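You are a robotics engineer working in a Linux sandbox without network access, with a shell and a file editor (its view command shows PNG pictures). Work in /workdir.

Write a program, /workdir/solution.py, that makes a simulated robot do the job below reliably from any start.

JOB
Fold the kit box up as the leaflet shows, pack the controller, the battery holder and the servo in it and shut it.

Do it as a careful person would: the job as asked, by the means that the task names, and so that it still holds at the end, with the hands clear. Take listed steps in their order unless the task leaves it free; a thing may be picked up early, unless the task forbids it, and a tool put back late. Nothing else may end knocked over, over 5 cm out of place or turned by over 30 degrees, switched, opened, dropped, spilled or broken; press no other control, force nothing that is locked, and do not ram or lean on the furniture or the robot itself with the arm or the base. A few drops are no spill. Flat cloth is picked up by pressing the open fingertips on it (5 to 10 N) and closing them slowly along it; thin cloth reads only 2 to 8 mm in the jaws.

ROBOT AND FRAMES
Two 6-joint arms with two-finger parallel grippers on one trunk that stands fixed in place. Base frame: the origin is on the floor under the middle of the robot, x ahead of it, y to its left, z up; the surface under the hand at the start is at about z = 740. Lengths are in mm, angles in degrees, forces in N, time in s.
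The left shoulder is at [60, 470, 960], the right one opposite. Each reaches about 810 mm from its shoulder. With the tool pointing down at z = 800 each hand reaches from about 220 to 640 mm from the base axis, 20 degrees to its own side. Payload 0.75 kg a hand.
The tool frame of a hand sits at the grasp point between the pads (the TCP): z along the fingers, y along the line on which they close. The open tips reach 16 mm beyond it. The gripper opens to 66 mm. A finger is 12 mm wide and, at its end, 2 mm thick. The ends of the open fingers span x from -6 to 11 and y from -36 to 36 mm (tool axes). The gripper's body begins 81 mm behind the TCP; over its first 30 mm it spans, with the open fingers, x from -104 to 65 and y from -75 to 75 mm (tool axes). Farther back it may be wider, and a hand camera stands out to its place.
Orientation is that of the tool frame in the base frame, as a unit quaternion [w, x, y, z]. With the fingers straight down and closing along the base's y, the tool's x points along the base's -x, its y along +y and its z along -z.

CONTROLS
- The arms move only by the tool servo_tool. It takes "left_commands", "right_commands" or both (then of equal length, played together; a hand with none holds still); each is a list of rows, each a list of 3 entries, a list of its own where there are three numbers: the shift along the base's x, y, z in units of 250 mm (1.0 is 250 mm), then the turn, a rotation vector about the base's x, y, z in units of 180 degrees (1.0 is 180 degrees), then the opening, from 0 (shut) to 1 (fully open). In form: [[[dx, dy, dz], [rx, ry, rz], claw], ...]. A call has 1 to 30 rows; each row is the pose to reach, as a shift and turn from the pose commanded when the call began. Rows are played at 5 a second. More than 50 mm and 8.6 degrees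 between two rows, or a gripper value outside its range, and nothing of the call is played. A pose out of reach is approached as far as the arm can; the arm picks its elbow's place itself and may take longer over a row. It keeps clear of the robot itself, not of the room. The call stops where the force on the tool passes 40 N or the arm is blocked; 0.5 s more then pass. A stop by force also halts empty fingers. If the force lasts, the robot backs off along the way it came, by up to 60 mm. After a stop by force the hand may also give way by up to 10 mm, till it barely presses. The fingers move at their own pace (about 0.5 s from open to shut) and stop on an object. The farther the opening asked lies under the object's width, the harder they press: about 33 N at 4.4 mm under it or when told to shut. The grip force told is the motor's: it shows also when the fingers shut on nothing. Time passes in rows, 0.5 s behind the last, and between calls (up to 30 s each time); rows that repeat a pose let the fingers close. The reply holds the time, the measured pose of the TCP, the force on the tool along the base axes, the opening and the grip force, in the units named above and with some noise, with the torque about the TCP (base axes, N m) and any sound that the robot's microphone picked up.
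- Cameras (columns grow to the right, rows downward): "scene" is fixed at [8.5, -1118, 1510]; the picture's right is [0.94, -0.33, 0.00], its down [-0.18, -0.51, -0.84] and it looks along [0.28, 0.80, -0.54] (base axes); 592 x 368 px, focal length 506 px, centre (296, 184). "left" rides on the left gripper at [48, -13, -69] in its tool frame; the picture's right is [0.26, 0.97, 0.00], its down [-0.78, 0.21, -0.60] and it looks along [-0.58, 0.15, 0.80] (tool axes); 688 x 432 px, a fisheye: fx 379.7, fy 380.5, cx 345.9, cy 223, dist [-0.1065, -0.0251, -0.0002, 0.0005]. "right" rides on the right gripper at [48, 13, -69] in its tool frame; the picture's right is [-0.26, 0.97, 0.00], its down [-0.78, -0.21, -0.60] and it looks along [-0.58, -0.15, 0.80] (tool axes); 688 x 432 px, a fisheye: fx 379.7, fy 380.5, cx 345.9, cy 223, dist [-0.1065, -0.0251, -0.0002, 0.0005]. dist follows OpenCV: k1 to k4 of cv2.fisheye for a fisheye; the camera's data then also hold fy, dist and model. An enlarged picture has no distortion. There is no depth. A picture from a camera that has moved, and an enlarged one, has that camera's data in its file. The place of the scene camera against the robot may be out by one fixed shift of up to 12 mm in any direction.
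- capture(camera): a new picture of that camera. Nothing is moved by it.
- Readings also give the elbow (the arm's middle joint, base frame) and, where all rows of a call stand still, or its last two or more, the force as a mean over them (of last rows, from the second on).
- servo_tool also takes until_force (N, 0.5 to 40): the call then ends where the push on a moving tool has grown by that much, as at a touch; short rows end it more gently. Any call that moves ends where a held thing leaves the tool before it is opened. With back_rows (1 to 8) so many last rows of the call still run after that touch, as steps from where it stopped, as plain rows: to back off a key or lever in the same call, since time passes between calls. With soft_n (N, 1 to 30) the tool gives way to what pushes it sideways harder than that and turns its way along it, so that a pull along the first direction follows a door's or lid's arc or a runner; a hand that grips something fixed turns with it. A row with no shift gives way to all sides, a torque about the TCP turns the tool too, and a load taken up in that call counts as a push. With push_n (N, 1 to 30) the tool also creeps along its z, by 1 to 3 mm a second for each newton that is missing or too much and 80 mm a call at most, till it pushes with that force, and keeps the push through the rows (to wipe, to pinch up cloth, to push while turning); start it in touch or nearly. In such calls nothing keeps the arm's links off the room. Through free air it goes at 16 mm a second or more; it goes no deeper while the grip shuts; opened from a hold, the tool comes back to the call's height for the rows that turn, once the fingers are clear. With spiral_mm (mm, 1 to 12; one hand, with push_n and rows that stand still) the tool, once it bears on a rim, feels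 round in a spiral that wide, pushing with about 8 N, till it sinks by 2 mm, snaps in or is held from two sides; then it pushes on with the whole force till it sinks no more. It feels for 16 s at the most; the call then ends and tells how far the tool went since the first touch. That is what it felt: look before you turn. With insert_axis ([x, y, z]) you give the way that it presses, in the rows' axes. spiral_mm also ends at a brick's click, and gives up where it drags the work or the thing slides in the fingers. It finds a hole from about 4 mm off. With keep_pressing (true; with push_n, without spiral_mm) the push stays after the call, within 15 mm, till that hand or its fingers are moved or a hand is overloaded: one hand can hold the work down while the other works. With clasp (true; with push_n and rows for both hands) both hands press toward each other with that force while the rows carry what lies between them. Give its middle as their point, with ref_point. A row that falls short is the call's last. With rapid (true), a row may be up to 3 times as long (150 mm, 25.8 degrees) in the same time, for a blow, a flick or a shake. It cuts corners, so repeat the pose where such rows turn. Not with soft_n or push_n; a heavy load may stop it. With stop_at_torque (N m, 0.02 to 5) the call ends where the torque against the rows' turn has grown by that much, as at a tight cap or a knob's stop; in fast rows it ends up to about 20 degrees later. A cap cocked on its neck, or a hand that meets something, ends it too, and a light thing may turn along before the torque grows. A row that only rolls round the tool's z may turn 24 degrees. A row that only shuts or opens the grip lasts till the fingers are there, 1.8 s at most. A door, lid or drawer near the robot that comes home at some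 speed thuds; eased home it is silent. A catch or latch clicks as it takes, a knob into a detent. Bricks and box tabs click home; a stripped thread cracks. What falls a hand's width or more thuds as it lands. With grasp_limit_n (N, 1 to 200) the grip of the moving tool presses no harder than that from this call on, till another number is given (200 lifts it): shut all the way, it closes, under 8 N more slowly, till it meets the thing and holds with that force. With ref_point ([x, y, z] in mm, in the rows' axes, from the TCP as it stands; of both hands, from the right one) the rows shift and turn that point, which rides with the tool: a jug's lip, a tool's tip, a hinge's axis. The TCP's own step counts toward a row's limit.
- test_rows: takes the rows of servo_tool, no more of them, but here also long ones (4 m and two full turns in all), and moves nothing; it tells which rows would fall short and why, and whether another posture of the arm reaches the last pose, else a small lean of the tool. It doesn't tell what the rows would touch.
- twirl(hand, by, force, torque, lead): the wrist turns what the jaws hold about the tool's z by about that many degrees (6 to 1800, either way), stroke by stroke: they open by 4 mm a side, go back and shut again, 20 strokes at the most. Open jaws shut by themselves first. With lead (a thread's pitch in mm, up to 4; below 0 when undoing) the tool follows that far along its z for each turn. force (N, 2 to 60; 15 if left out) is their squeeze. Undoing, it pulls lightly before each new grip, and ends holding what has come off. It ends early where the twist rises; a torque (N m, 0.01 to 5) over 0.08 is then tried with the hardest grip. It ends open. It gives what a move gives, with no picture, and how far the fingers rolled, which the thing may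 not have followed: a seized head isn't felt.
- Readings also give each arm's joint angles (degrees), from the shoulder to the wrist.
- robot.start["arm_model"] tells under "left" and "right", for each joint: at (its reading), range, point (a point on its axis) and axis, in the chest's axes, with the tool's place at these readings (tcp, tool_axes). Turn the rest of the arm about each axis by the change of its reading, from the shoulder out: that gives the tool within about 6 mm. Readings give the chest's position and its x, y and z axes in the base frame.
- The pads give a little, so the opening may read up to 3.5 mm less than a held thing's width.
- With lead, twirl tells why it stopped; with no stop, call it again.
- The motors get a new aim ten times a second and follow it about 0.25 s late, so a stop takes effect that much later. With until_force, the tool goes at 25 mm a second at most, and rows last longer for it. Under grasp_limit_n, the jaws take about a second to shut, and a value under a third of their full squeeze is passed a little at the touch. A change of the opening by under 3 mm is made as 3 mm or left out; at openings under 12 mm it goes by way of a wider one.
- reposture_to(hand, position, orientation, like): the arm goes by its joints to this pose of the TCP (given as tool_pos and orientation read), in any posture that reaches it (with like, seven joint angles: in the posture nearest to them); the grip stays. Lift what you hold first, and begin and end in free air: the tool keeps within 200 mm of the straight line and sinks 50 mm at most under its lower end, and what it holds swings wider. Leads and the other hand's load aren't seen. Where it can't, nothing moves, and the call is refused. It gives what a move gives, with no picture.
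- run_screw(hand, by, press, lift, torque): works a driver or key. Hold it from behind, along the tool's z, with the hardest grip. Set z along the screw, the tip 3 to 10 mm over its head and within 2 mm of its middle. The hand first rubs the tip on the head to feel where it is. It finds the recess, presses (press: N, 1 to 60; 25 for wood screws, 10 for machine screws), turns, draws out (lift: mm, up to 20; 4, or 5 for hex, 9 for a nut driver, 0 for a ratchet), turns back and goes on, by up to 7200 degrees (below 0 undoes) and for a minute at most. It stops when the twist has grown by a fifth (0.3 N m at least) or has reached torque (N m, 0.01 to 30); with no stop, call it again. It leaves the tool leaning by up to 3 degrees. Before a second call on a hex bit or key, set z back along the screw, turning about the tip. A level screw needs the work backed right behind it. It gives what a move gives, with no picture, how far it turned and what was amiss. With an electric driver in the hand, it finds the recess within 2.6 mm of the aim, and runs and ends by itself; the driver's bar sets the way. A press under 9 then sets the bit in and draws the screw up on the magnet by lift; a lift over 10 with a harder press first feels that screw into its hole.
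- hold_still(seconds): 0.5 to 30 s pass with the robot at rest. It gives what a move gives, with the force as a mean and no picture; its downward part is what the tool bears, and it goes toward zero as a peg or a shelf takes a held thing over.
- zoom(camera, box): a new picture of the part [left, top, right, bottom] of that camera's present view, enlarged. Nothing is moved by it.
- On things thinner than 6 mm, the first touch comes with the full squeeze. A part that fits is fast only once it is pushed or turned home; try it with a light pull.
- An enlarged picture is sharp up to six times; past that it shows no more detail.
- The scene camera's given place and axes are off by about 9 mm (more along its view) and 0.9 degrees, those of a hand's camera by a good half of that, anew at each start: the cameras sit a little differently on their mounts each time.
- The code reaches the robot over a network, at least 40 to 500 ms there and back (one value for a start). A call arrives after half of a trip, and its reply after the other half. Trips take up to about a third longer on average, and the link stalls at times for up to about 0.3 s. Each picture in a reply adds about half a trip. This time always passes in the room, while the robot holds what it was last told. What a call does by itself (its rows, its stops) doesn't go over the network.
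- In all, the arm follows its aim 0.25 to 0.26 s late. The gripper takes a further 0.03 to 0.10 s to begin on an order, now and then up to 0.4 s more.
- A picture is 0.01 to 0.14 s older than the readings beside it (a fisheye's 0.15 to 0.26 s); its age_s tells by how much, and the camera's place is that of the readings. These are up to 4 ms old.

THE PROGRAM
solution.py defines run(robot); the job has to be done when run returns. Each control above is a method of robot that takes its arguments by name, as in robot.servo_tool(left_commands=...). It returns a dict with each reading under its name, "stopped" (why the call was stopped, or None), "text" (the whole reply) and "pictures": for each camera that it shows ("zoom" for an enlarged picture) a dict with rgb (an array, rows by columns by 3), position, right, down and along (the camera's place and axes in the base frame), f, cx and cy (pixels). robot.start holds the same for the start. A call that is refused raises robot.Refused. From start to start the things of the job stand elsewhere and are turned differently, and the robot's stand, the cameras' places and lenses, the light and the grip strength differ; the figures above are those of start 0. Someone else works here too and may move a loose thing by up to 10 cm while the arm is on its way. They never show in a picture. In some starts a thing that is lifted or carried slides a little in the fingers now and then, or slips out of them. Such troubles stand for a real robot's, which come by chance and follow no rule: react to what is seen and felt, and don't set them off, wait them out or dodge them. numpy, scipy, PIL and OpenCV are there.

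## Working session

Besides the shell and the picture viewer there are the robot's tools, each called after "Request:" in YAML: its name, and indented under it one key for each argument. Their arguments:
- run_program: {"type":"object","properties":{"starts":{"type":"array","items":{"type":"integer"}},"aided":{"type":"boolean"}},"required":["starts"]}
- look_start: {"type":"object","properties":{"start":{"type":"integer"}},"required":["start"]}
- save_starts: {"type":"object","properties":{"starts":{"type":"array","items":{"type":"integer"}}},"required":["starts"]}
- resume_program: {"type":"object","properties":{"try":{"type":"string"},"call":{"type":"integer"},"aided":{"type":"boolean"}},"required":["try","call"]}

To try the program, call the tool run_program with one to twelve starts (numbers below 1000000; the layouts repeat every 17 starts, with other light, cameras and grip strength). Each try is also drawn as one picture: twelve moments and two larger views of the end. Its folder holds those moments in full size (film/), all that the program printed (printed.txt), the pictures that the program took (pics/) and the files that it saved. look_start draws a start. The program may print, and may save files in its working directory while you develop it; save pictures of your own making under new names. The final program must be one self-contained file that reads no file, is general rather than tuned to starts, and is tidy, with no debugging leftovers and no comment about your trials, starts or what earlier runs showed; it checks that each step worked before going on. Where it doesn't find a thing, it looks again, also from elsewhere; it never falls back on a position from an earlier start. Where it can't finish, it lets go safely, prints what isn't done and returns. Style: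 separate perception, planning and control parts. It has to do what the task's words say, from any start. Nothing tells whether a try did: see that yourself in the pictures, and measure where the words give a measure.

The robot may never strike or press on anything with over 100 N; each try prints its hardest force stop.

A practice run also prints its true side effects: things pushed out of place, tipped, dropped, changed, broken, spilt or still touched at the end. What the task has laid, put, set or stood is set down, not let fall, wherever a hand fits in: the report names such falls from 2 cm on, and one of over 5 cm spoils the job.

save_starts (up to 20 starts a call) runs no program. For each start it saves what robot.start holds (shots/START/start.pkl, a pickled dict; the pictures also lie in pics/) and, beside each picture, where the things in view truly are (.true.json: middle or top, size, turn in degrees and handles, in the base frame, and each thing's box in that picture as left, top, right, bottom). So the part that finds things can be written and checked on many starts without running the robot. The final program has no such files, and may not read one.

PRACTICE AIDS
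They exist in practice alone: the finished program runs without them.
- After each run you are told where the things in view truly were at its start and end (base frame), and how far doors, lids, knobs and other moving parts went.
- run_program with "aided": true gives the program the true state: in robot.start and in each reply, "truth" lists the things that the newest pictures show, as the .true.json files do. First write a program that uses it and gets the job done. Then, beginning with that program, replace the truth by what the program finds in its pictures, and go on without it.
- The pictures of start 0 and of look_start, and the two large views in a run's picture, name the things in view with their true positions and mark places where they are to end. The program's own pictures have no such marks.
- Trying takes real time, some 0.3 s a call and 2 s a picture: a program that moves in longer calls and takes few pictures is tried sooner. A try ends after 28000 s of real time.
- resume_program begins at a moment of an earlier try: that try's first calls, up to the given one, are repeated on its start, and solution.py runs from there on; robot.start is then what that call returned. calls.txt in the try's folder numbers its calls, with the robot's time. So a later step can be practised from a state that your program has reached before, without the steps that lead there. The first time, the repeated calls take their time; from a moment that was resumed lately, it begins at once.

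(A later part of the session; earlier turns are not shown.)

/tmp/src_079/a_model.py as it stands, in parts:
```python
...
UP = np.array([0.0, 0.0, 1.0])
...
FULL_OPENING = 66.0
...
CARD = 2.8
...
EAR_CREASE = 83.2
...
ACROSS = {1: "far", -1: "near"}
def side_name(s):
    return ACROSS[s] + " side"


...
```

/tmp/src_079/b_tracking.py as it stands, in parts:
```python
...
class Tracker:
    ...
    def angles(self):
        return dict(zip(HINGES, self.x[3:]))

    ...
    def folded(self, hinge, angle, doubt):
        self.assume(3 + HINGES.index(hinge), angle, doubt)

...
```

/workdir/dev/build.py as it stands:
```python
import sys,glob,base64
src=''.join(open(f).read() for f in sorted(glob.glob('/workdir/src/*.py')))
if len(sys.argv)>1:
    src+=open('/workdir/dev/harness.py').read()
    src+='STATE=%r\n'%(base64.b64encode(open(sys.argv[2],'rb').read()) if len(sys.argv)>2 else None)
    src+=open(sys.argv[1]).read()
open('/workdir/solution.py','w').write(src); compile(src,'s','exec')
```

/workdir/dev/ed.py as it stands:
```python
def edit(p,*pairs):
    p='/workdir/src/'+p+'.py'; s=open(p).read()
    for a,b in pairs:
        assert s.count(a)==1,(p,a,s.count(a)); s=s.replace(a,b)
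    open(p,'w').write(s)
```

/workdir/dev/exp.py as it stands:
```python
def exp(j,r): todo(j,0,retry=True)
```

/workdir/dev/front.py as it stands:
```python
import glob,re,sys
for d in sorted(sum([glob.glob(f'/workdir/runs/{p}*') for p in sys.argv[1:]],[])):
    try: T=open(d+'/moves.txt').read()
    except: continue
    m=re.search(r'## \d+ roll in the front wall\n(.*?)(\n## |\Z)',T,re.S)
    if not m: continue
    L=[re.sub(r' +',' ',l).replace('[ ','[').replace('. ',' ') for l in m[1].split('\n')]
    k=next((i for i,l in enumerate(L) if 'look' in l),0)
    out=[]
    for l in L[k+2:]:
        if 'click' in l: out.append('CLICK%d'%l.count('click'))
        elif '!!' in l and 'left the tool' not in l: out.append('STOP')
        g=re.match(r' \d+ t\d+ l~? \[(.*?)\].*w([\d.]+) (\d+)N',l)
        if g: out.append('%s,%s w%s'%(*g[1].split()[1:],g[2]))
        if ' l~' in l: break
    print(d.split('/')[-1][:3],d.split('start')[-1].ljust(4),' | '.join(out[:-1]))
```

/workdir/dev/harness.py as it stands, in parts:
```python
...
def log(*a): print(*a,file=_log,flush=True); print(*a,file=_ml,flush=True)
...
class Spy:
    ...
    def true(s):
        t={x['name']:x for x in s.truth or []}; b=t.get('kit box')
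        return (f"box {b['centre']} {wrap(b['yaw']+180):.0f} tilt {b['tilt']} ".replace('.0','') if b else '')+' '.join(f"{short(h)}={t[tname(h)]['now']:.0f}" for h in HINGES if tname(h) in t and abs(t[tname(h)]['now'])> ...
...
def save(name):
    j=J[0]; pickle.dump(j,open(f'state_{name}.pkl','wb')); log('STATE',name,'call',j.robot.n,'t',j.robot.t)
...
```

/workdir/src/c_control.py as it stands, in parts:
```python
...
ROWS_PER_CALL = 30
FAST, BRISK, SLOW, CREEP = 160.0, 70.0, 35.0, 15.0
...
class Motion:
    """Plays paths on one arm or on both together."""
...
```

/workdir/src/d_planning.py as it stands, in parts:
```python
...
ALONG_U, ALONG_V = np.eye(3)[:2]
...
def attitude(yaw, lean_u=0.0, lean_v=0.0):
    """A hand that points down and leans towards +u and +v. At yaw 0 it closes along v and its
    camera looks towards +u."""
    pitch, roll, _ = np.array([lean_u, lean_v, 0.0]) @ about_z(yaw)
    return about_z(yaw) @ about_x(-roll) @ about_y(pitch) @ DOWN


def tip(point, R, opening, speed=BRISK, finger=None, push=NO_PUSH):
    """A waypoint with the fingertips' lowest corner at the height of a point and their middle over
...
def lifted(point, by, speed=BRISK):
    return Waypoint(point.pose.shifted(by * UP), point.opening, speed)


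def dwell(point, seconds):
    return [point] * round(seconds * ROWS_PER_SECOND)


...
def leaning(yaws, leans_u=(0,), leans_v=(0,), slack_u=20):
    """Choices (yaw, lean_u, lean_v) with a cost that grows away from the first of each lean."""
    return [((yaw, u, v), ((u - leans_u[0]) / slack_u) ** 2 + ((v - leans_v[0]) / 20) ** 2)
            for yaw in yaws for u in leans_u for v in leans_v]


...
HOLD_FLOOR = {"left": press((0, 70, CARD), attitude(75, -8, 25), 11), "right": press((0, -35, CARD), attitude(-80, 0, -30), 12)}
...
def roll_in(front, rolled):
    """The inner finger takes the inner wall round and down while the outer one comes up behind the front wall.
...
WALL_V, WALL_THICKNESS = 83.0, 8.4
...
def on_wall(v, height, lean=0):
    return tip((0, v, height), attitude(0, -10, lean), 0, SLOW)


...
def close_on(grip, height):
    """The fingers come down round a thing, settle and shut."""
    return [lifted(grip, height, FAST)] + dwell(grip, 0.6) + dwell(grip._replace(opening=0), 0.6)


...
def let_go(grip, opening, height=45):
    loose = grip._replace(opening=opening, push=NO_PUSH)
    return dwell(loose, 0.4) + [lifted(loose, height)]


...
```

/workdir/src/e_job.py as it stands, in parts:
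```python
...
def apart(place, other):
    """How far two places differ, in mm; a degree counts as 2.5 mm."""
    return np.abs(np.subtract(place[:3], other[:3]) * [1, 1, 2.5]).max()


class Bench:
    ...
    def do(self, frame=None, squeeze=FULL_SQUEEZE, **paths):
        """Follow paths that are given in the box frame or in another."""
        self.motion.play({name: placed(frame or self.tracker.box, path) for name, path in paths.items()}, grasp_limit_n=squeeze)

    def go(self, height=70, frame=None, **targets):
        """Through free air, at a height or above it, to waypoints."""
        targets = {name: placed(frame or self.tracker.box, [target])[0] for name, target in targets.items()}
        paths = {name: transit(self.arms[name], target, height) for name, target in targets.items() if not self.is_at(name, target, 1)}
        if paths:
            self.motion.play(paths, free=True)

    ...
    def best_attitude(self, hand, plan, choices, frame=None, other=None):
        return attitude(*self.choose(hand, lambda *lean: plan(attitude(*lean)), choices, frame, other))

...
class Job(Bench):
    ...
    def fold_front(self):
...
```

Request:
resume_program:
  try: "081_start102"
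  call: 119
  aided: true

```text
start 102: the program ran to its end; ended at 339 s after 23 calls; force stops 0; side effects: none; picture: runs/086_start102/film.png
truly, at the start (base frame, mm): kit box middle [347.0, -101.0, 741.0], turned -146.0 degrees; controller middle [559.0, 183.0, 750.0], turned -108.0 degrees; kit box inside top [348.0, -102.0, 743.0], turned -146.0 degrees; battery holder middle [430.0, 149.0, 750.0], turned 51.0 degrees; servo middle [293.0, 199.0, 750.0], turned 78.0 degrees; kit box front wall middle [283.0, -8.0, 741.0], turned to -0.0 degrees (shut 90.0, open 0.0); kit box left side middle [443.0, -35.0, 741.0], turned to 0.0 degrees (shut 90.0, open 0.0); kit box wall top middle [267.0, 16.0, 741.0], turned to -0.0 degrees (shut 90.0, open 0.0); kit box right side middle [250.0, -167.0, 741.0], turned to 0.0 degrees (shut 90.0, open 0.0); kit box left front ear middle [379.0, 58.0, 741.0], turned to -0.0 degrees (shut 90.0, open 0.0); kit box back wall middle [410.0, -193.0, 741.0], turned to -0.0 degrees (shut 90.0, open 0.0); kit box inner wall middle [251.0, 39.0, 741.0], turned to -0.0 degrees (shut 90.0, open 0.0); kit box right front ear middle [187.0, -74.0, 741.0], turned to -0.0 degrees (shut 90.0, open 0.0); kit box left back ear middle [506.0, -127.0, 741.0], turned to 0.0 degrees (shut 90.0, open 0.0); kit box right back ear middle [313.0, -259.0, 741.0], turned to 0.0 degrees (shut 90.0, open 0.0); kit box lid middle [471.0, -282.0, 741.0], turned to 0.0 degrees (shut 90.0, open 0.0)
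truly, at the end (base frame, mm): kit box middle [388.0, -31.0, 741.0], turned 177.0 degrees; controller middle [508.0, 286.0, 750.0], turned -109.0 degrees; kit box inside top [388.0, -32.0, 743.0], turned 177.0 degrees; battery holder middle [395.0, 268.0, 750.0], turned 47.0 degrees; servo middle [291.0, 269.0, 750.0], turned 77.0 degrees; kit box back wall middle [383.0, -142.0, 746.0], turned to 10.0 degrees (shut 90.0, open 0.0); kit box left back ear middle [446.0, -117.0, 766.0], turned to 88.4 degrees (shut 90.0, open 0.0); kit box right back ear middle [321.0, -112.0, 767.0], turned to 88.5 degrees (shut 90.0, open 0.0); kit box inner wall middle [392.0, 65.0, 798.0], turned to 78.1 degrees (shut 90.0, open 0.0); kit box wall top middle [393.0, 88.0, 785.0], turned to 28.0 degrees (shut 90.0, open 0.0); kit box right front ear middle [329.0, 57.0, 767.0], turned to 87.1 degrees (shut 90.0, open 0.0); kit box left side middle [478.0, -34.0, 767.0], turned to 91.7 degrees (shut 90.0, open 0.0); kit box right side middle [296.0, -27.0, 767.0], turned to 89.7 degrees (shut 90.0, open 0.0); kit box front wall middle [392.0, 72.0, 762.0], turned to 51.8 degrees (shut 90.0, open 0.0); kit box left front ear middle [453.0, 51.0, 766.0], turned to 88.5 degrees (shut 90.0, open 0.0); kit box lid middle [378.0, -248.0, 763.0], turned to -0.8 degrees (shut 90.0, open 0.0)
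truly, parts that move: kit box front wall turns from 90 (shut) to 0 (open) degrees: -0 at the start, -0 to 90.6 on the way, 51.8 at the end; kit box left side turns from 90 (shut) to 0 (open) degrees: 0 at the start, 0 to 92.1 on the way, 91.7 at the end; kit box wall top turns from 90 (shut) to 0 (open) degrees: -0 at the start, -5.8 to 68.6 on the way, 28 at the end; kit box right side turns from 90 (shut) to 0 (open) degrees: 0 at the start, 0 to 90.3 on the way, 89.7 at the end; kit box left front ear turns from 90 (shut) to 0 (open) degrees: -0 at the start, -0 to 123 on the way, 88.5 at the end; kit box back wall turns from 90 (shut) to 0 (open) degrees: -0 at the start, -0 to 17.4 on the way, 10 at the end; kit box inner wall turns from 90 (shut) to 0 (open) degrees: -0 at the start, -0 to 133.2 on the way, 78.1 at the end; kit box right front ear turns from 90 (shut) to 0 (open) degrees: -0 at the start, -0 to 91.4 on the way, 87.1 at the end
```

```bash
cd /workdir && sed -E 's/ +/ /g; s/ tilt 0//; s/ (back|fbe|nbe|lid)=[-0-9]+//g' runs/086_start102/moves.txt | grep -v ' r \[' | cut -c1-150
```

```text
 T 117 box [395, -56, 741] -6 front=90 top=69 inner=108 fs=88 ffe=91 ns=88 nfe=91
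 117 t270 l [ 6 85 26] e [ 6.4 5.2 10.8] F [-20 27 17] w9.2 30N
 T 118 box [395, -58, 741] -5 front=90 top=68 inner=112 fs=88 ffe=90 ns=88 nfe=90
 T 119 box [394, -39, 797] -4 tilt 20 front=88 top=54 inner=102 fs=88 ffe=90 ns=88 nfe=90
 119 t275 l [ 0 86 85] e [-0.2 3.1 -5.4] F [ 0 1 -8] w28.3 2N
 T 120 box [381, -24, 741] -5 front=51 top=37 inner=62 fs=88 ffe=88 ns=88 nfe=86
 120 t277 l~ [-61 127 107] e [ 0.6 1.8 -2.6] F [ 12 -14 -4] w65.7 0N
[121] look l ok 71 0.72 [389. -59.4 -5.9] T381,-24,-5 front=72?/51 top=60?/37 inner=80?/62/11 fs=84/88 ns=89/88
 T 122 box [381, -24, 741] -5 front=51 top=37 inner=62 fs=88 ffe=88 ns=88 nfe=86
 122 t280 l~ [-58 153 119] e [ 0.1 -1. -0.6] F [ 12 -13 -2] w65.7 0N
[123] look l ok 134 0.77 [390.1 -19.5 -5.7] T381,-24,-5 front=58/51 top=32?/37 inner=62?/62 fs=84/88
58.18231911712803
STATE open call 123 t 279.6
 T 124 box [381, -24, 741] -5 front=51 top=37 inner=62 fs=88 ffe=88 ns=88 nfe=86
 124 t284 l~ [-94 45 69] e [-1.8 0.1 -0.9] F [ 2 -1 4] w37.8 0N
 124 t284 r~ [ 7 -293 171] e [-2.3 -2. -2. ] F [12 8 -3] w65.9 0N
 T 125 box [379, -23, 741] -5 front=44 top=38 inner=62 fs=88 ffe=88 ns=89 nfe=86
 125 t287 l [-93 44 33] e [-0.9 -0.9 1.1] F [ 2 -2 7] w1.9 33N
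 T 126 box [390, -57, 743] -3 tilt 1 front=44 top=37 inner=62 fs=88 ffe=88 ns=89 nfe=86
 126 t288 l [-81 9 35] e [-0.7 1.1 0. ] F [-10 12 3] w1.9 33N
 T 127 box [390, -57, 741] -3 front=44 top=37 inner=62 ffe=88 ns=89 nfe=86
 127 t290 l [-92 45 102] e [-0.3 -0.1 -0.6] F [ 0 1 -7] w65.9 0N
[128] look l ok 133 0.81 [400.2 -48.2 -4. ] T390,-57,-3 front=56/44 top=30?/37 inner=64?/62
 T 129 box [390, -57, 741] -3 front=44 top=37 inner=62 fs=88 ffe=88 ns=89 nfe=86
 129 t294 r~ [ 0 -36 15] e [-0.4 -1.4 -0.3] F [-7 -9 7] w0.0 26N
 129 t294 l~ [ 0 140 80] e [-0.2 1.2 -2.3] F [ 9 -9 -5] w65.9 0N
 T 130 box [390, -57, 741] -3 front=44 top=37 inner=62 fs=88 ffe=88 ns=89 nfe=86
 T 131 box [390, -57, 741] -2 front=86 top=33 inner=77 fs=92 ffe=123 ns=90 nfe=89
 131 t301 l [ 2 65 45] e [ 2.4 -8. 21. ] F [-13 16 20] w33.6 10N
 T 132 box [390, -57, 741] -2 front=90 top=-2 inner=110 fs=92 ffe=122 ns=90 nfe=90
 132 t304 l [ 2 63 46] e [ 2.4 -16.5 31.5] F [-10 7 23] w29.4 33N
 T 133 box [391, -57, 741] -2 front=90 top=-6 inner=120 fs=92 ffe=110 ns=90 nfe=90
 133 t315 l [ 5 69 48] e [ 5.1 -13.5 35.3] F [-16 17 23] w18.7 33N
 T 134 box [391, -56, 741] -2 front=91 top=15 inner=133 fs=92 ffe=93 ns=90 nfe=91
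 134 t324 l [ 5 72 39] e [ 5.5 -10.8 26.5] F [-18 23 21] w13.7 29N
 T 135 box [390, -55, 741] -2 front=90 top=59 inner=121 fs=92 ffe=90 ns=90 nfe=90
 135 t331 l [-2 76 17] e [-1.7 -6.5 4.3] F [-11 8 2] w8.2 33N
 T 136 box [389, -54, 742] -3 front=90 top=59 inner=120 fs=92 ffe=90 ns=90 nfe=90
 T 137 box [390, -33, 768] -3 tilt 18 front=75 top=29 inner=94 fs=92 ffe=89 ns=90 nfe=89
 137 t337 l [-1 81 93] e [-0.7 -1.8 2.1] F [ 7 -8 -5] w29.8 0N
 T 138 box [388, -31, 741] -3 front=52 top=28 inner=78 fs=92 ffe=88 ns=90 nfe=87
 138 t339 l~ [-61 126 110] e [0.5 0.6 0.1] F [ 12 -13 -4] w65.7 0N
[139] look l ok 99 0.86 [402.2 -28.9 -3.4] T388,-31,-3 front=54/52 top=41?/28 inner=60?/78 fs=85/92
fold_front:1831 roll_front:1888 require:1562 Failed('it springs open again')
```

```bash
cd /workdir; cat > dev/exp_g.py <<'EOF'
_send=Motion.send
def _d(s,*a,**k):
    try: return _send(s,*a,**k)
    finally: log('     T',s.robot.n,s.robot.true())
def exp(j,r):
    global ROWS_PER_CALL
    R=attitude(-80,0,-20)
    j.do(right=[tip((0,-35,40),R,0),tip((70,-30,40),R,0),tip((92,-30,40),R,0,SLOW),tip((92,-30,40),R,0),tip((-70,-30,40),R,0),tip((-92,-30,40),R,0,SLOW),tip((-92,-30,40),R,0),tip((0,-35,40),R,0)])
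    log(r.true()); save('lean')
    Motion.send=_d
    j.fold_front()
EOF
python3 dev/build.py dev/exp_g.py runs/083_start102/state_f.pkl
```

```text
(no output)
```

Request:
resume_program:
  try: "083_start102"
  call: 116
  aided: true

```text
start 102: the program ran to its end; ended at 277 s after 6 calls; force stops 1, the hardest at 40 N; side effects: kit box is still touched; kit box inner is still touched; picture: runs/087_start102/film.png
truly, at the start (base frame, mm): kit box middle [347.0, -101.0, 741.0], turned -146.0 degrees; controller middle [559.0, 183.0, 750.0], turned -108.0 degrees; kit box inside top [348.0, -102.0, 743.0], turned -146.0 degrees; battery holder middle [430.0, 149.0, 750.0], turned 51.0 degrees; servo middle [293.0, 199.0, 750.0], turned 78.0 degrees; kit box front wall middle [283.0, -8.0, 741.0], turned to -0.0 degrees (shut 90.0, open 0.0); kit box left side middle [443.0, -35.0, 741.0], turned to 0.0 degrees (shut 90.0, open 0.0); kit box wall top middle [267.0, 16.0, 741.0], turned to -0.0 degrees (shut 90.0, open 0.0); kit box right side middle [250.0, -167.0, 741.0], turned to 0.0 degrees (shut 90.0, open 0.0); kit box left front ear middle [379.0, 58.0, 741.0], turned to -0.0 degrees (shut 90.0, open 0.0); kit box back wall middle [410.0, -193.0, 741.0], turned to -0.0 degrees (shut 90.0, open 0.0); kit box inner wall middle [251.0, 39.0, 741.0], turned to -0.0 degrees (shut 90.0, open 0.0); kit box right front ear middle [187.0, -74.0, 741.0], turned to -0.0 degrees (shut 90.0, open 0.0); kit box left back ear middle [506.0, -127.0, 741.0], turned to 0.0 degrees (shut 90.0, open 0.0); kit box right back ear middle [313.0, -259.0, 741.0], turned to 0.0 degrees (shut 90.0, open 0.0); kit box lid middle [471.0,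 -282.0, 741.0], turned to 0.0 degrees (shut 90.0, open 0.0)
truly, at the end (base frame, mm): kit box middle [394.0, -57.0, 741.0], turned 175.0 degrees; controller middle [508.0, 286.0, 750.0], turned -109.0 degrees; kit box inside top [394.0, -58.0, 743.0], turned 175.0 degrees; battery holder middle [395.0, 268.0, 750.0], turned 47.0 degrees; servo middle [291.0, 269.0, 750.0], turned 77.0 degrees; kit box wall top middle [401.0, 23.0, 794.0], turned to 62.3 degrees (shut 90.0, open 0.0); kit box inner wall middle [399.0, -4.0, 798.0], turned to 17.4 degrees (shut 90.0, open 0.0); kit box front wall middle [402.0, 28.0, 767.0], turned to 93.3 degrees (shut 90.0, open 0.0); kit box back wall middle [383.0, -168.0, 745.0], turned to 8.4 degrees (shut 90.0, open 0.0); kit box left back ear middle [453.0, -146.0, 771.0], turned to 89.1 degrees (shut 90.0, open 0.0); kit box left front ear middle [469.0, 6.0, 770.0], turned to 117.6 degrees (shut 90.0, open 0.0); kit box right back ear middle [319.0, -134.0, 771.0], turned to 89.2 degrees (shut 90.0, open 0.0); kit box right front ear middle [331.0, 18.0, 770.0], turned to 119.6 degrees (shut 90.0, open 0.0); kit box left side middle [488.0, -66.0, 767.0], turned to 81.7 degrees (shut 90.0, open 0.0); kit box right side middle [299.0, -48.0, 767.0], turned to 81.8 degrees (shut 90.0, open 0.0); kit box lid middle [373.0, -274.0, 759.0], turned to -1.5 degrees (shut 90.0, open 0.0)
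truly, parts that move: kit box front wall turns from 90 (shut) to 0 (open) degrees: -0 at the start, -0 to 93.3 on the way, 93.3 at the end; kit box left side turns from 90 (shut) to 0 (open) degrees: 0 at the start, 0 to 83.8 on the way, 81.7 at the end; kit box wall top turns from 90 (shut) to 0 (open) degrees: -0 at the start, -0 to 62.3 on the way, 62.3 at the end; kit box right side turns from 90 (shut) to 0 (open) degrees: 0 at the start, 0 to 88.7 on the way, 81.8 at the end; kit box left front ear turns from 90 (shut) to 0 (open) degrees: -0 at the start, -0 to 117.6 on the way, 117.6 at the end; kit box back wall turns from 90 (shut) to 0 (open) degrees: -0 at the start, -0 to 31 on the way, 8.4 at the end; kit box inner wall turns from 90 (shut) to 0 (open) degrees: -0 at the start, -0 to 17.4 on the way, 17.4 at the end; kit box right front ear turns from 90 (shut) to 0 (open) degrees: -0 at the start, -0 to 119.7 on the way, 119.6 at the end
```

```bash
cd /workdir && cat > dev/t.sh <<'EOF'
sed -E 's/ +/ /g; s/ tilt 0//; s/ (back|fbe|nbe|lid)=[-0-9]+//g' $(ls -d /workdir/runs/$1* | tail -1)/moves.txt | grep -v " ${2:-r} \[" | cut -c1-150
EOF
sh dev/t.sh 087
```

```text
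box [393, -56, 741] -5 front=37 fs=76 ffe=88 ns=83 nfe=86
STATE lean call 118 t 266.4
 T 119 box [393, -56, 741] -5 front=37 fs=76 ffe=88 ns=83 nfe=86
 119 t268 r~ [ 4 -35 14] e [ 4.3 0.5 -1.2] F [-7 -5 6] w0.0 26N
 119 t268 l~ [ 1 200 70] e [ 1. -0.6 1.4] F [-9 4 5] w44.5 0N
 T 120 box [393, -56, 741] -5 front=37 fs=76 ffe=88 ns=83 nfe=86
 T 121 box [393, -56, 741] -5 front=91 top=6 inner=5 fs=76 ffe=92 ns=83 nfe=93
 !! 122 stopped in row 14 (left hand): the force on the tool passed its limit at 40 N (the readings are from after the []
 T 122 box [394, -57, 741] -5 front=93 top=62 inner=17 fs=82 ffe=118 ns=82 nfe=120
 122 t277 l [ 2 71 51] e [0. 0. 0.] F [10 -8 4] w38.2 0N
fold_front:1831 roll_front:1874 do:1468 _p:2069 play:996 carry_on:1026 Stopped('stopped in row 14 (left hand): the force on the tool passed its limit 
```

```bash
cd /workdir && cat > /tmp/e.py <<'EOF'
import sys; sys.path.insert(0,'/workdir/dev')
from ed import edit
edit('d_planning',
('''def hold_side(s''','''def hold_ear(s, R):
    return close_on(tip((s * 48, EAR_CREASE - 3, 35), R, 36), 35)


def hold_side(s'''),
('''    """With a light grip on the double wall: down, so that its tabs go into the slots; then up and away."""''',
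'''    """With a light grip on the double wall: down, so that its tabs go into the slots; then up and away,
    wide open in case it springs apart."""'''),
('let_go(on_wall(WALL_V, 10), 30, 80)','let_go(on_wall(WALL_V, 10), FULL_OPENING, 80)'))
edit('e_job',
('''        if not self.motion.clicks:
            self.roll_front()
''','''        if self.rolled() < 30:
            self.sink_front_ears()
        if not self.motion.clicks:
            self.roll_front()
'''),
('''    def roll_front(self):''','''    def rolled(self):
        """How far the inner wall has come over: 0 when flat, 180 when home."""
        return max(0, self.tracker.angles["top"] + self.tracker.angles["inner"])

    def sink_front_ears(self):
        """A side that leans outwards lifts its ear into the inner wall's way, so both ears are pushed down."""
        for s in ACROSS:
            path = hold_ear(s, self.best_attitude("left", partial(hold_ear, s), leaning((0,), (-10, -20, -30))))
            self.hold_down("right", HOLD_FLOOR["right"], 110 if s > 0 else 70, left=path[0])
            grip = self.grip("left", path, CARD)
            down = lifted(grip, -3, CREEP)._replace(push=-9 * UP - 2 * s * ALONG_U)
            self.do(left=dwell(down, 1.0) + let_go(down, 36, 38))
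            self.tracker.folded(side_name(s), 90, 2)

    def roll_front(self):'''),
('''        angles = self.tracker.angles
        path = roll_in(angles["front"], max(0, angles["top"] + angles["inner"]))
        self.hold_down("right", HOLD_FLOOR["right"], left=path[0])''','''        path = roll_in(self.tracker.angles["front"], self.rolled())
        self.hold_down("right", HOLD_FLOOR["right"], 110, left=path[0])'''),
('def hold_down(self, hand, hold, **targets):','def hold_down(self, hand, hold, height=70, **targets):'),
('''            self.go(**targets)
        else:
            self.go(**{hand: hold[0]}, **targets)''','''            self.go(height, **targets)
        else:
            self.go(height, **{hand: hold[0]}, **targets)'''))
EOF
python3 /tmp/e.py; cat > dev/exp_g.py <<'EOF'
_send=Motion.send
def _d(s,*a,**k):
    try: return _send(s,*a,**k)
    finally: log('     T',s.robot.n,s.robot.true())
def exp(j,r):
    Motion.send=_d
    j.fold_front()
EOF
python3 dev/build.py dev/exp_g.py runs/087_start102/state_lean.pkl
```

```text
(no output)
```

Request:
resume_program:
  try: "087_start102"
  call: 118
  aided: true

```text
start 102: the program ran to its end; ended at 315 s after 17 calls; force stops 0; side effects: none; picture: runs/088_start102/film.png
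truly, at the start (base frame, mm): kit box middle [347.0, -101.0, 741.0], turned -146.0 degrees; controller middle [559.0, 183.0, 750.0], turned -108.0 degrees; kit box inside top [348.0, -102.0, 743.0], turned -146.0 degrees; battery holder middle [430.0, 149.0, 750.0], turned 51.0 degrees; servo middle [293.0, 199.0, 750.0], turned 78.0 degrees; kit box front wall middle [283.0, -8.0, 741.0], turned to -0.0 degrees (shut 90.0, open 0.0); kit box left side middle [443.0, -35.0, 741.0], turned to 0.0 degrees (shut 90.0, open 0.0); kit box wall top middle [267.0, 16.0, 741.0], turned to -0.0 degrees (shut 90.0, open 0.0); kit box right side middle [250.0, -167.0, 741.0], turned to 0.0 degrees (shut 90.0, open 0.0); kit box left front ear middle [379.0, 58.0, 741.0], turned to -0.0 degrees (shut 90.0, open 0.0); kit box back wall middle [410.0, -193.0, 741.0], turned to -0.0 degrees (shut 90.0, open 0.0); kit box inner wall middle [251.0, 39.0, 741.0], turned to -0.0 degrees (shut 90.0, open 0.0); kit box right front ear middle [187.0, -74.0, 741.0], turned to -0.0 degrees (shut 90.0, open 0.0); kit box left back ear middle [506.0, -127.0, 741.0], turned to 0.0 degrees (shut 90.0, open 0.0); kit box right back ear middle [313.0, -259.0, 741.0], turned to 0.0 degrees (shut 90.0, open 0.0); kit box lid middle [471.0, -282.0, 741.0], turned to 0.0 degrees (shut 90.0, open 0.0)
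truly, at the end (base frame, mm): kit box middle [394.0, -58.0, 741.0], turned 175.0 degrees; controller middle [508.0, 286.0, 750.0], turned -109.0 degrees; kit box inside top [394.0, -60.0, 743.0], turned 175.0 degrees; battery holder middle [395.0, 268.0, 750.0], turned 47.0 degrees; servo middle [291.0, 269.0, 750.0], turned 77.0 degrees; kit box wall top middle [402.0, 25.0, 793.0], turned to 89.4 degrees (shut 90.0, open 0.0); kit box inner wall middle [402.0, 21.0, 767.0], turned to 89.8 degrees (shut 90.0, open 0.0); kit box front wall middle [402.0, 28.0, 767.0], turned to 89.4 degrees (shut 90.0, open 0.0); kit box left back ear middle [449.0, -147.0, 766.0], turned to 89.0 degrees (shut 90.0, open 0.0); kit box right back ear middle [324.0, -136.0, 767.0], turned to 89.0 degrees (shut 90.0, open 0.0); kit box back wall middle [384.0, -170.0, 745.0], turned to 8.7 degrees (shut 90.0, open 0.0); kit box left front ear middle [463.0, 19.0, 766.0], turned to 89.6 degrees (shut 90.0, open 0.0); kit box right front ear middle [340.0, 30.0, 767.0], turned to 89.6 degrees (shut 90.0, open 0.0); kit box left side middle [485.0, -67.0, 767.0], turned to 91.3 degrees (shut 90.0, open 0.0); kit box right side middle [303.0, -50.0, 767.0], turned to 89.5 degrees (shut 90.0, open 0.0); kit box lid middle [374.0, -275.0, 759.0], turned to -1.5 degrees (shut 90.0, open 0.0)
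truly, parts that move: kit box front wall turns from 90 (shut) to 0 (open) degrees: -0 at the start, -0 to 90.5 on the way, 89.4 at the end; kit box left side turns from 90 (shut) to 0 (open) degrees: 0 at the start, 0 to 91.9 on the way, 91.3 at the end; kit box wall top turns from 90 (shut) to 0 (open) degrees: -0 at the start, -0 to 97.6 on the way, 89.4 at the end; kit box right side turns from 90 (shut) to 0 (open) degrees: 0 at the start, 0 to 90 on the way, 89.5 at the end; kit box left front ear turns from 90 (shut) to 0 (open) degrees: -0 at the start, -0 to 93 on the way, 89.6 at the end; kit box back wall turns from 90 (shut) to 0 (open) degrees: -0 at the start, -0 to 8.7 on the way, 8.7 at the end; kit box inner wall turns from 90 (shut) to 0 (open) degrees: -0 at the start, -0 to 100 on the way, 89.8 at the end; kit box right front ear turns from 90 (shut) to 0 (open) degrees: -0 at the start, -0 to 93 on the way, 89.6 at the end
```

```bash
cd /workdir && sh dev/t.sh 088
```

```text
 T 119 box [393, -56, 741] -5 front=37 fs=76 ffe=88 ns=83 nfe=86
 119 t269 r~ [ 2 -35 15] e [ 1.8 0.4 -0.5] F [-9 -9 8] w0.0 26N
 119 t269 l~ [48 81 74] e [0.3 1.2 1.8] F [1 0 5] w36.1 0N
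 T 120 box [393, -56, 741] -5 front=37 fs=76 ffe=88 ns=83 nfe=86
 T 121 box [393, -56, 741] -5 front=37 fs=77 ffe=93 ns=83 nfe=86
 121 t273 l [48 83 37] e [-0. 2.4 -0.9] F [-12 15 6] w2.1 33N
 T 122 box [394, -56, 741] -5 front=37 fs=92 ffe=88 ns=83 nfe=86
 122 t276 l [48 77 72] e [-0.4 -2.9 0.2] F [-1 0 -8] w36.1 0N
 T 123 box [394, -56, 741] -5 front=37 fs=92 ffe=88 ns=83 nfe=86
 123 t278 l~ [-48 79 71] e [-0.1 -0.9 -0.7] F [ 10 -15 -6] w36.1 0N
 T 124 box [394, -56, 741] -5 front=37 fs=92 ffe=88 ns=85 nfe=93
 124 t280 l [-47 83 35] e [ 0.6 2.8 -1.2] F [1 1 5] w2.1 33N
 T 125 box [394, -56, 741] -5 front=37 fs=92 ffe=88 ns=90 nfe=86
 125 t283 l [-47 79 70] e [ 1.2 -1. -0.7] F [ 0 1 -7] w35.7 0N
 T 126 box [394, -56, 741] -5 front=37 fs=92 ffe=88 ns=90 nfe=86
 126 t286 l~ [ 0 201 70] e [0.3 0.2 1.8] F [ 4 -2 5] w44.5 0N
 T 127 box [394, -56, 741] -5 front=90 top=6 inner=4 fs=92 ffe=90 ns=89 nfe=90
 !! 128 stopped in row 16 (left hand): the held thing left the tool; the commanded pose is now the measured one []
 T 128 box [394, -57, 741] -5 front=90 top=98 inner=33 fs=91 ffe=90 ns=90 nfe=90
 128 t294 l [ 1 75 27] e [1.1 1.9 2.7] F [-3 1 1] w30.0 2N
 T 129 box [394, -57, 741] -5 front=90 top=97 inner=60 fs=91 ffe=90 ns=90 nfe=90
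 129 t297 l [ 3 81 23] e [2.6 0.7 8.1] F [-16 18 11] w17.4 34N
 !! 130 ['heard: click, click']
 T 130 box [395, -57, 741] -5 front=90 top=80 inner=100 fs=91 ffe=90 ns=90 nfe=90
 130 t303 l [ 2 86 15] e [1.7 2.7 2.6] F [-14 18 8] w8.4 30N
 T 131 box [394, -57, 741] -5 front=90 top=80 inner=100 fs=91 ffe=90 ns=90 nfe=90
 T 132 box [394, -58, 741] -5 front=90 top=83 inner=96 fs=91 ffe=90 ns=90 nfe=90
 132 t309 l [-1 85 88] e [-1.4 1.9 -3. ] F [ 0 1 -8] w65.9 0N
 T 133 box [394, -58, 741] -5 front=90 top=83 inner=96 fs=91 ffe=90 ns=90 nfe=90
 133 t311 l~ [-1 84 72] e [-1.4 2.8 -4.4] F [1 0 3] w30.0 0N
 T 134 box [394, -58, 741] -5 front=90 top=89 inner=90 fs=91 ffe=90 ns=90 nfe=90
 134 t314 l [-2 83 48] e [-1.8 1.6 -6.1] F [ 8 -8 19] w0.0 25N
 T 135 box [394, -58, 741] -5 front=89 top=89 inner=90 fs=91 ffe=90 ns=90 nfe=90
 135 t315 l [ 1 80 76] e [ 1. -1. -0.2] F [ 0 1 -7] w0.0 26N
```

```bash
cd /workdir && cat > /tmp/e.py <<'EOF'
import sys; sys.path.insert(0,'/workdir/dev')
from ed import edit
edit('e_job',
('''        if self.rolled() < 30:
            self.sink_front_ears()
        if not self.motion.clicks:
            self.roll_front()
''','''        if not self.motion.clicks:
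            if self.rolled() < 30:
                self.sink_front_ears()
            self.roll_front()
'''))
EOF
python3 /tmp/e.py; python3 dev/build.py dev/exp.py
```

```text
(no output)
```

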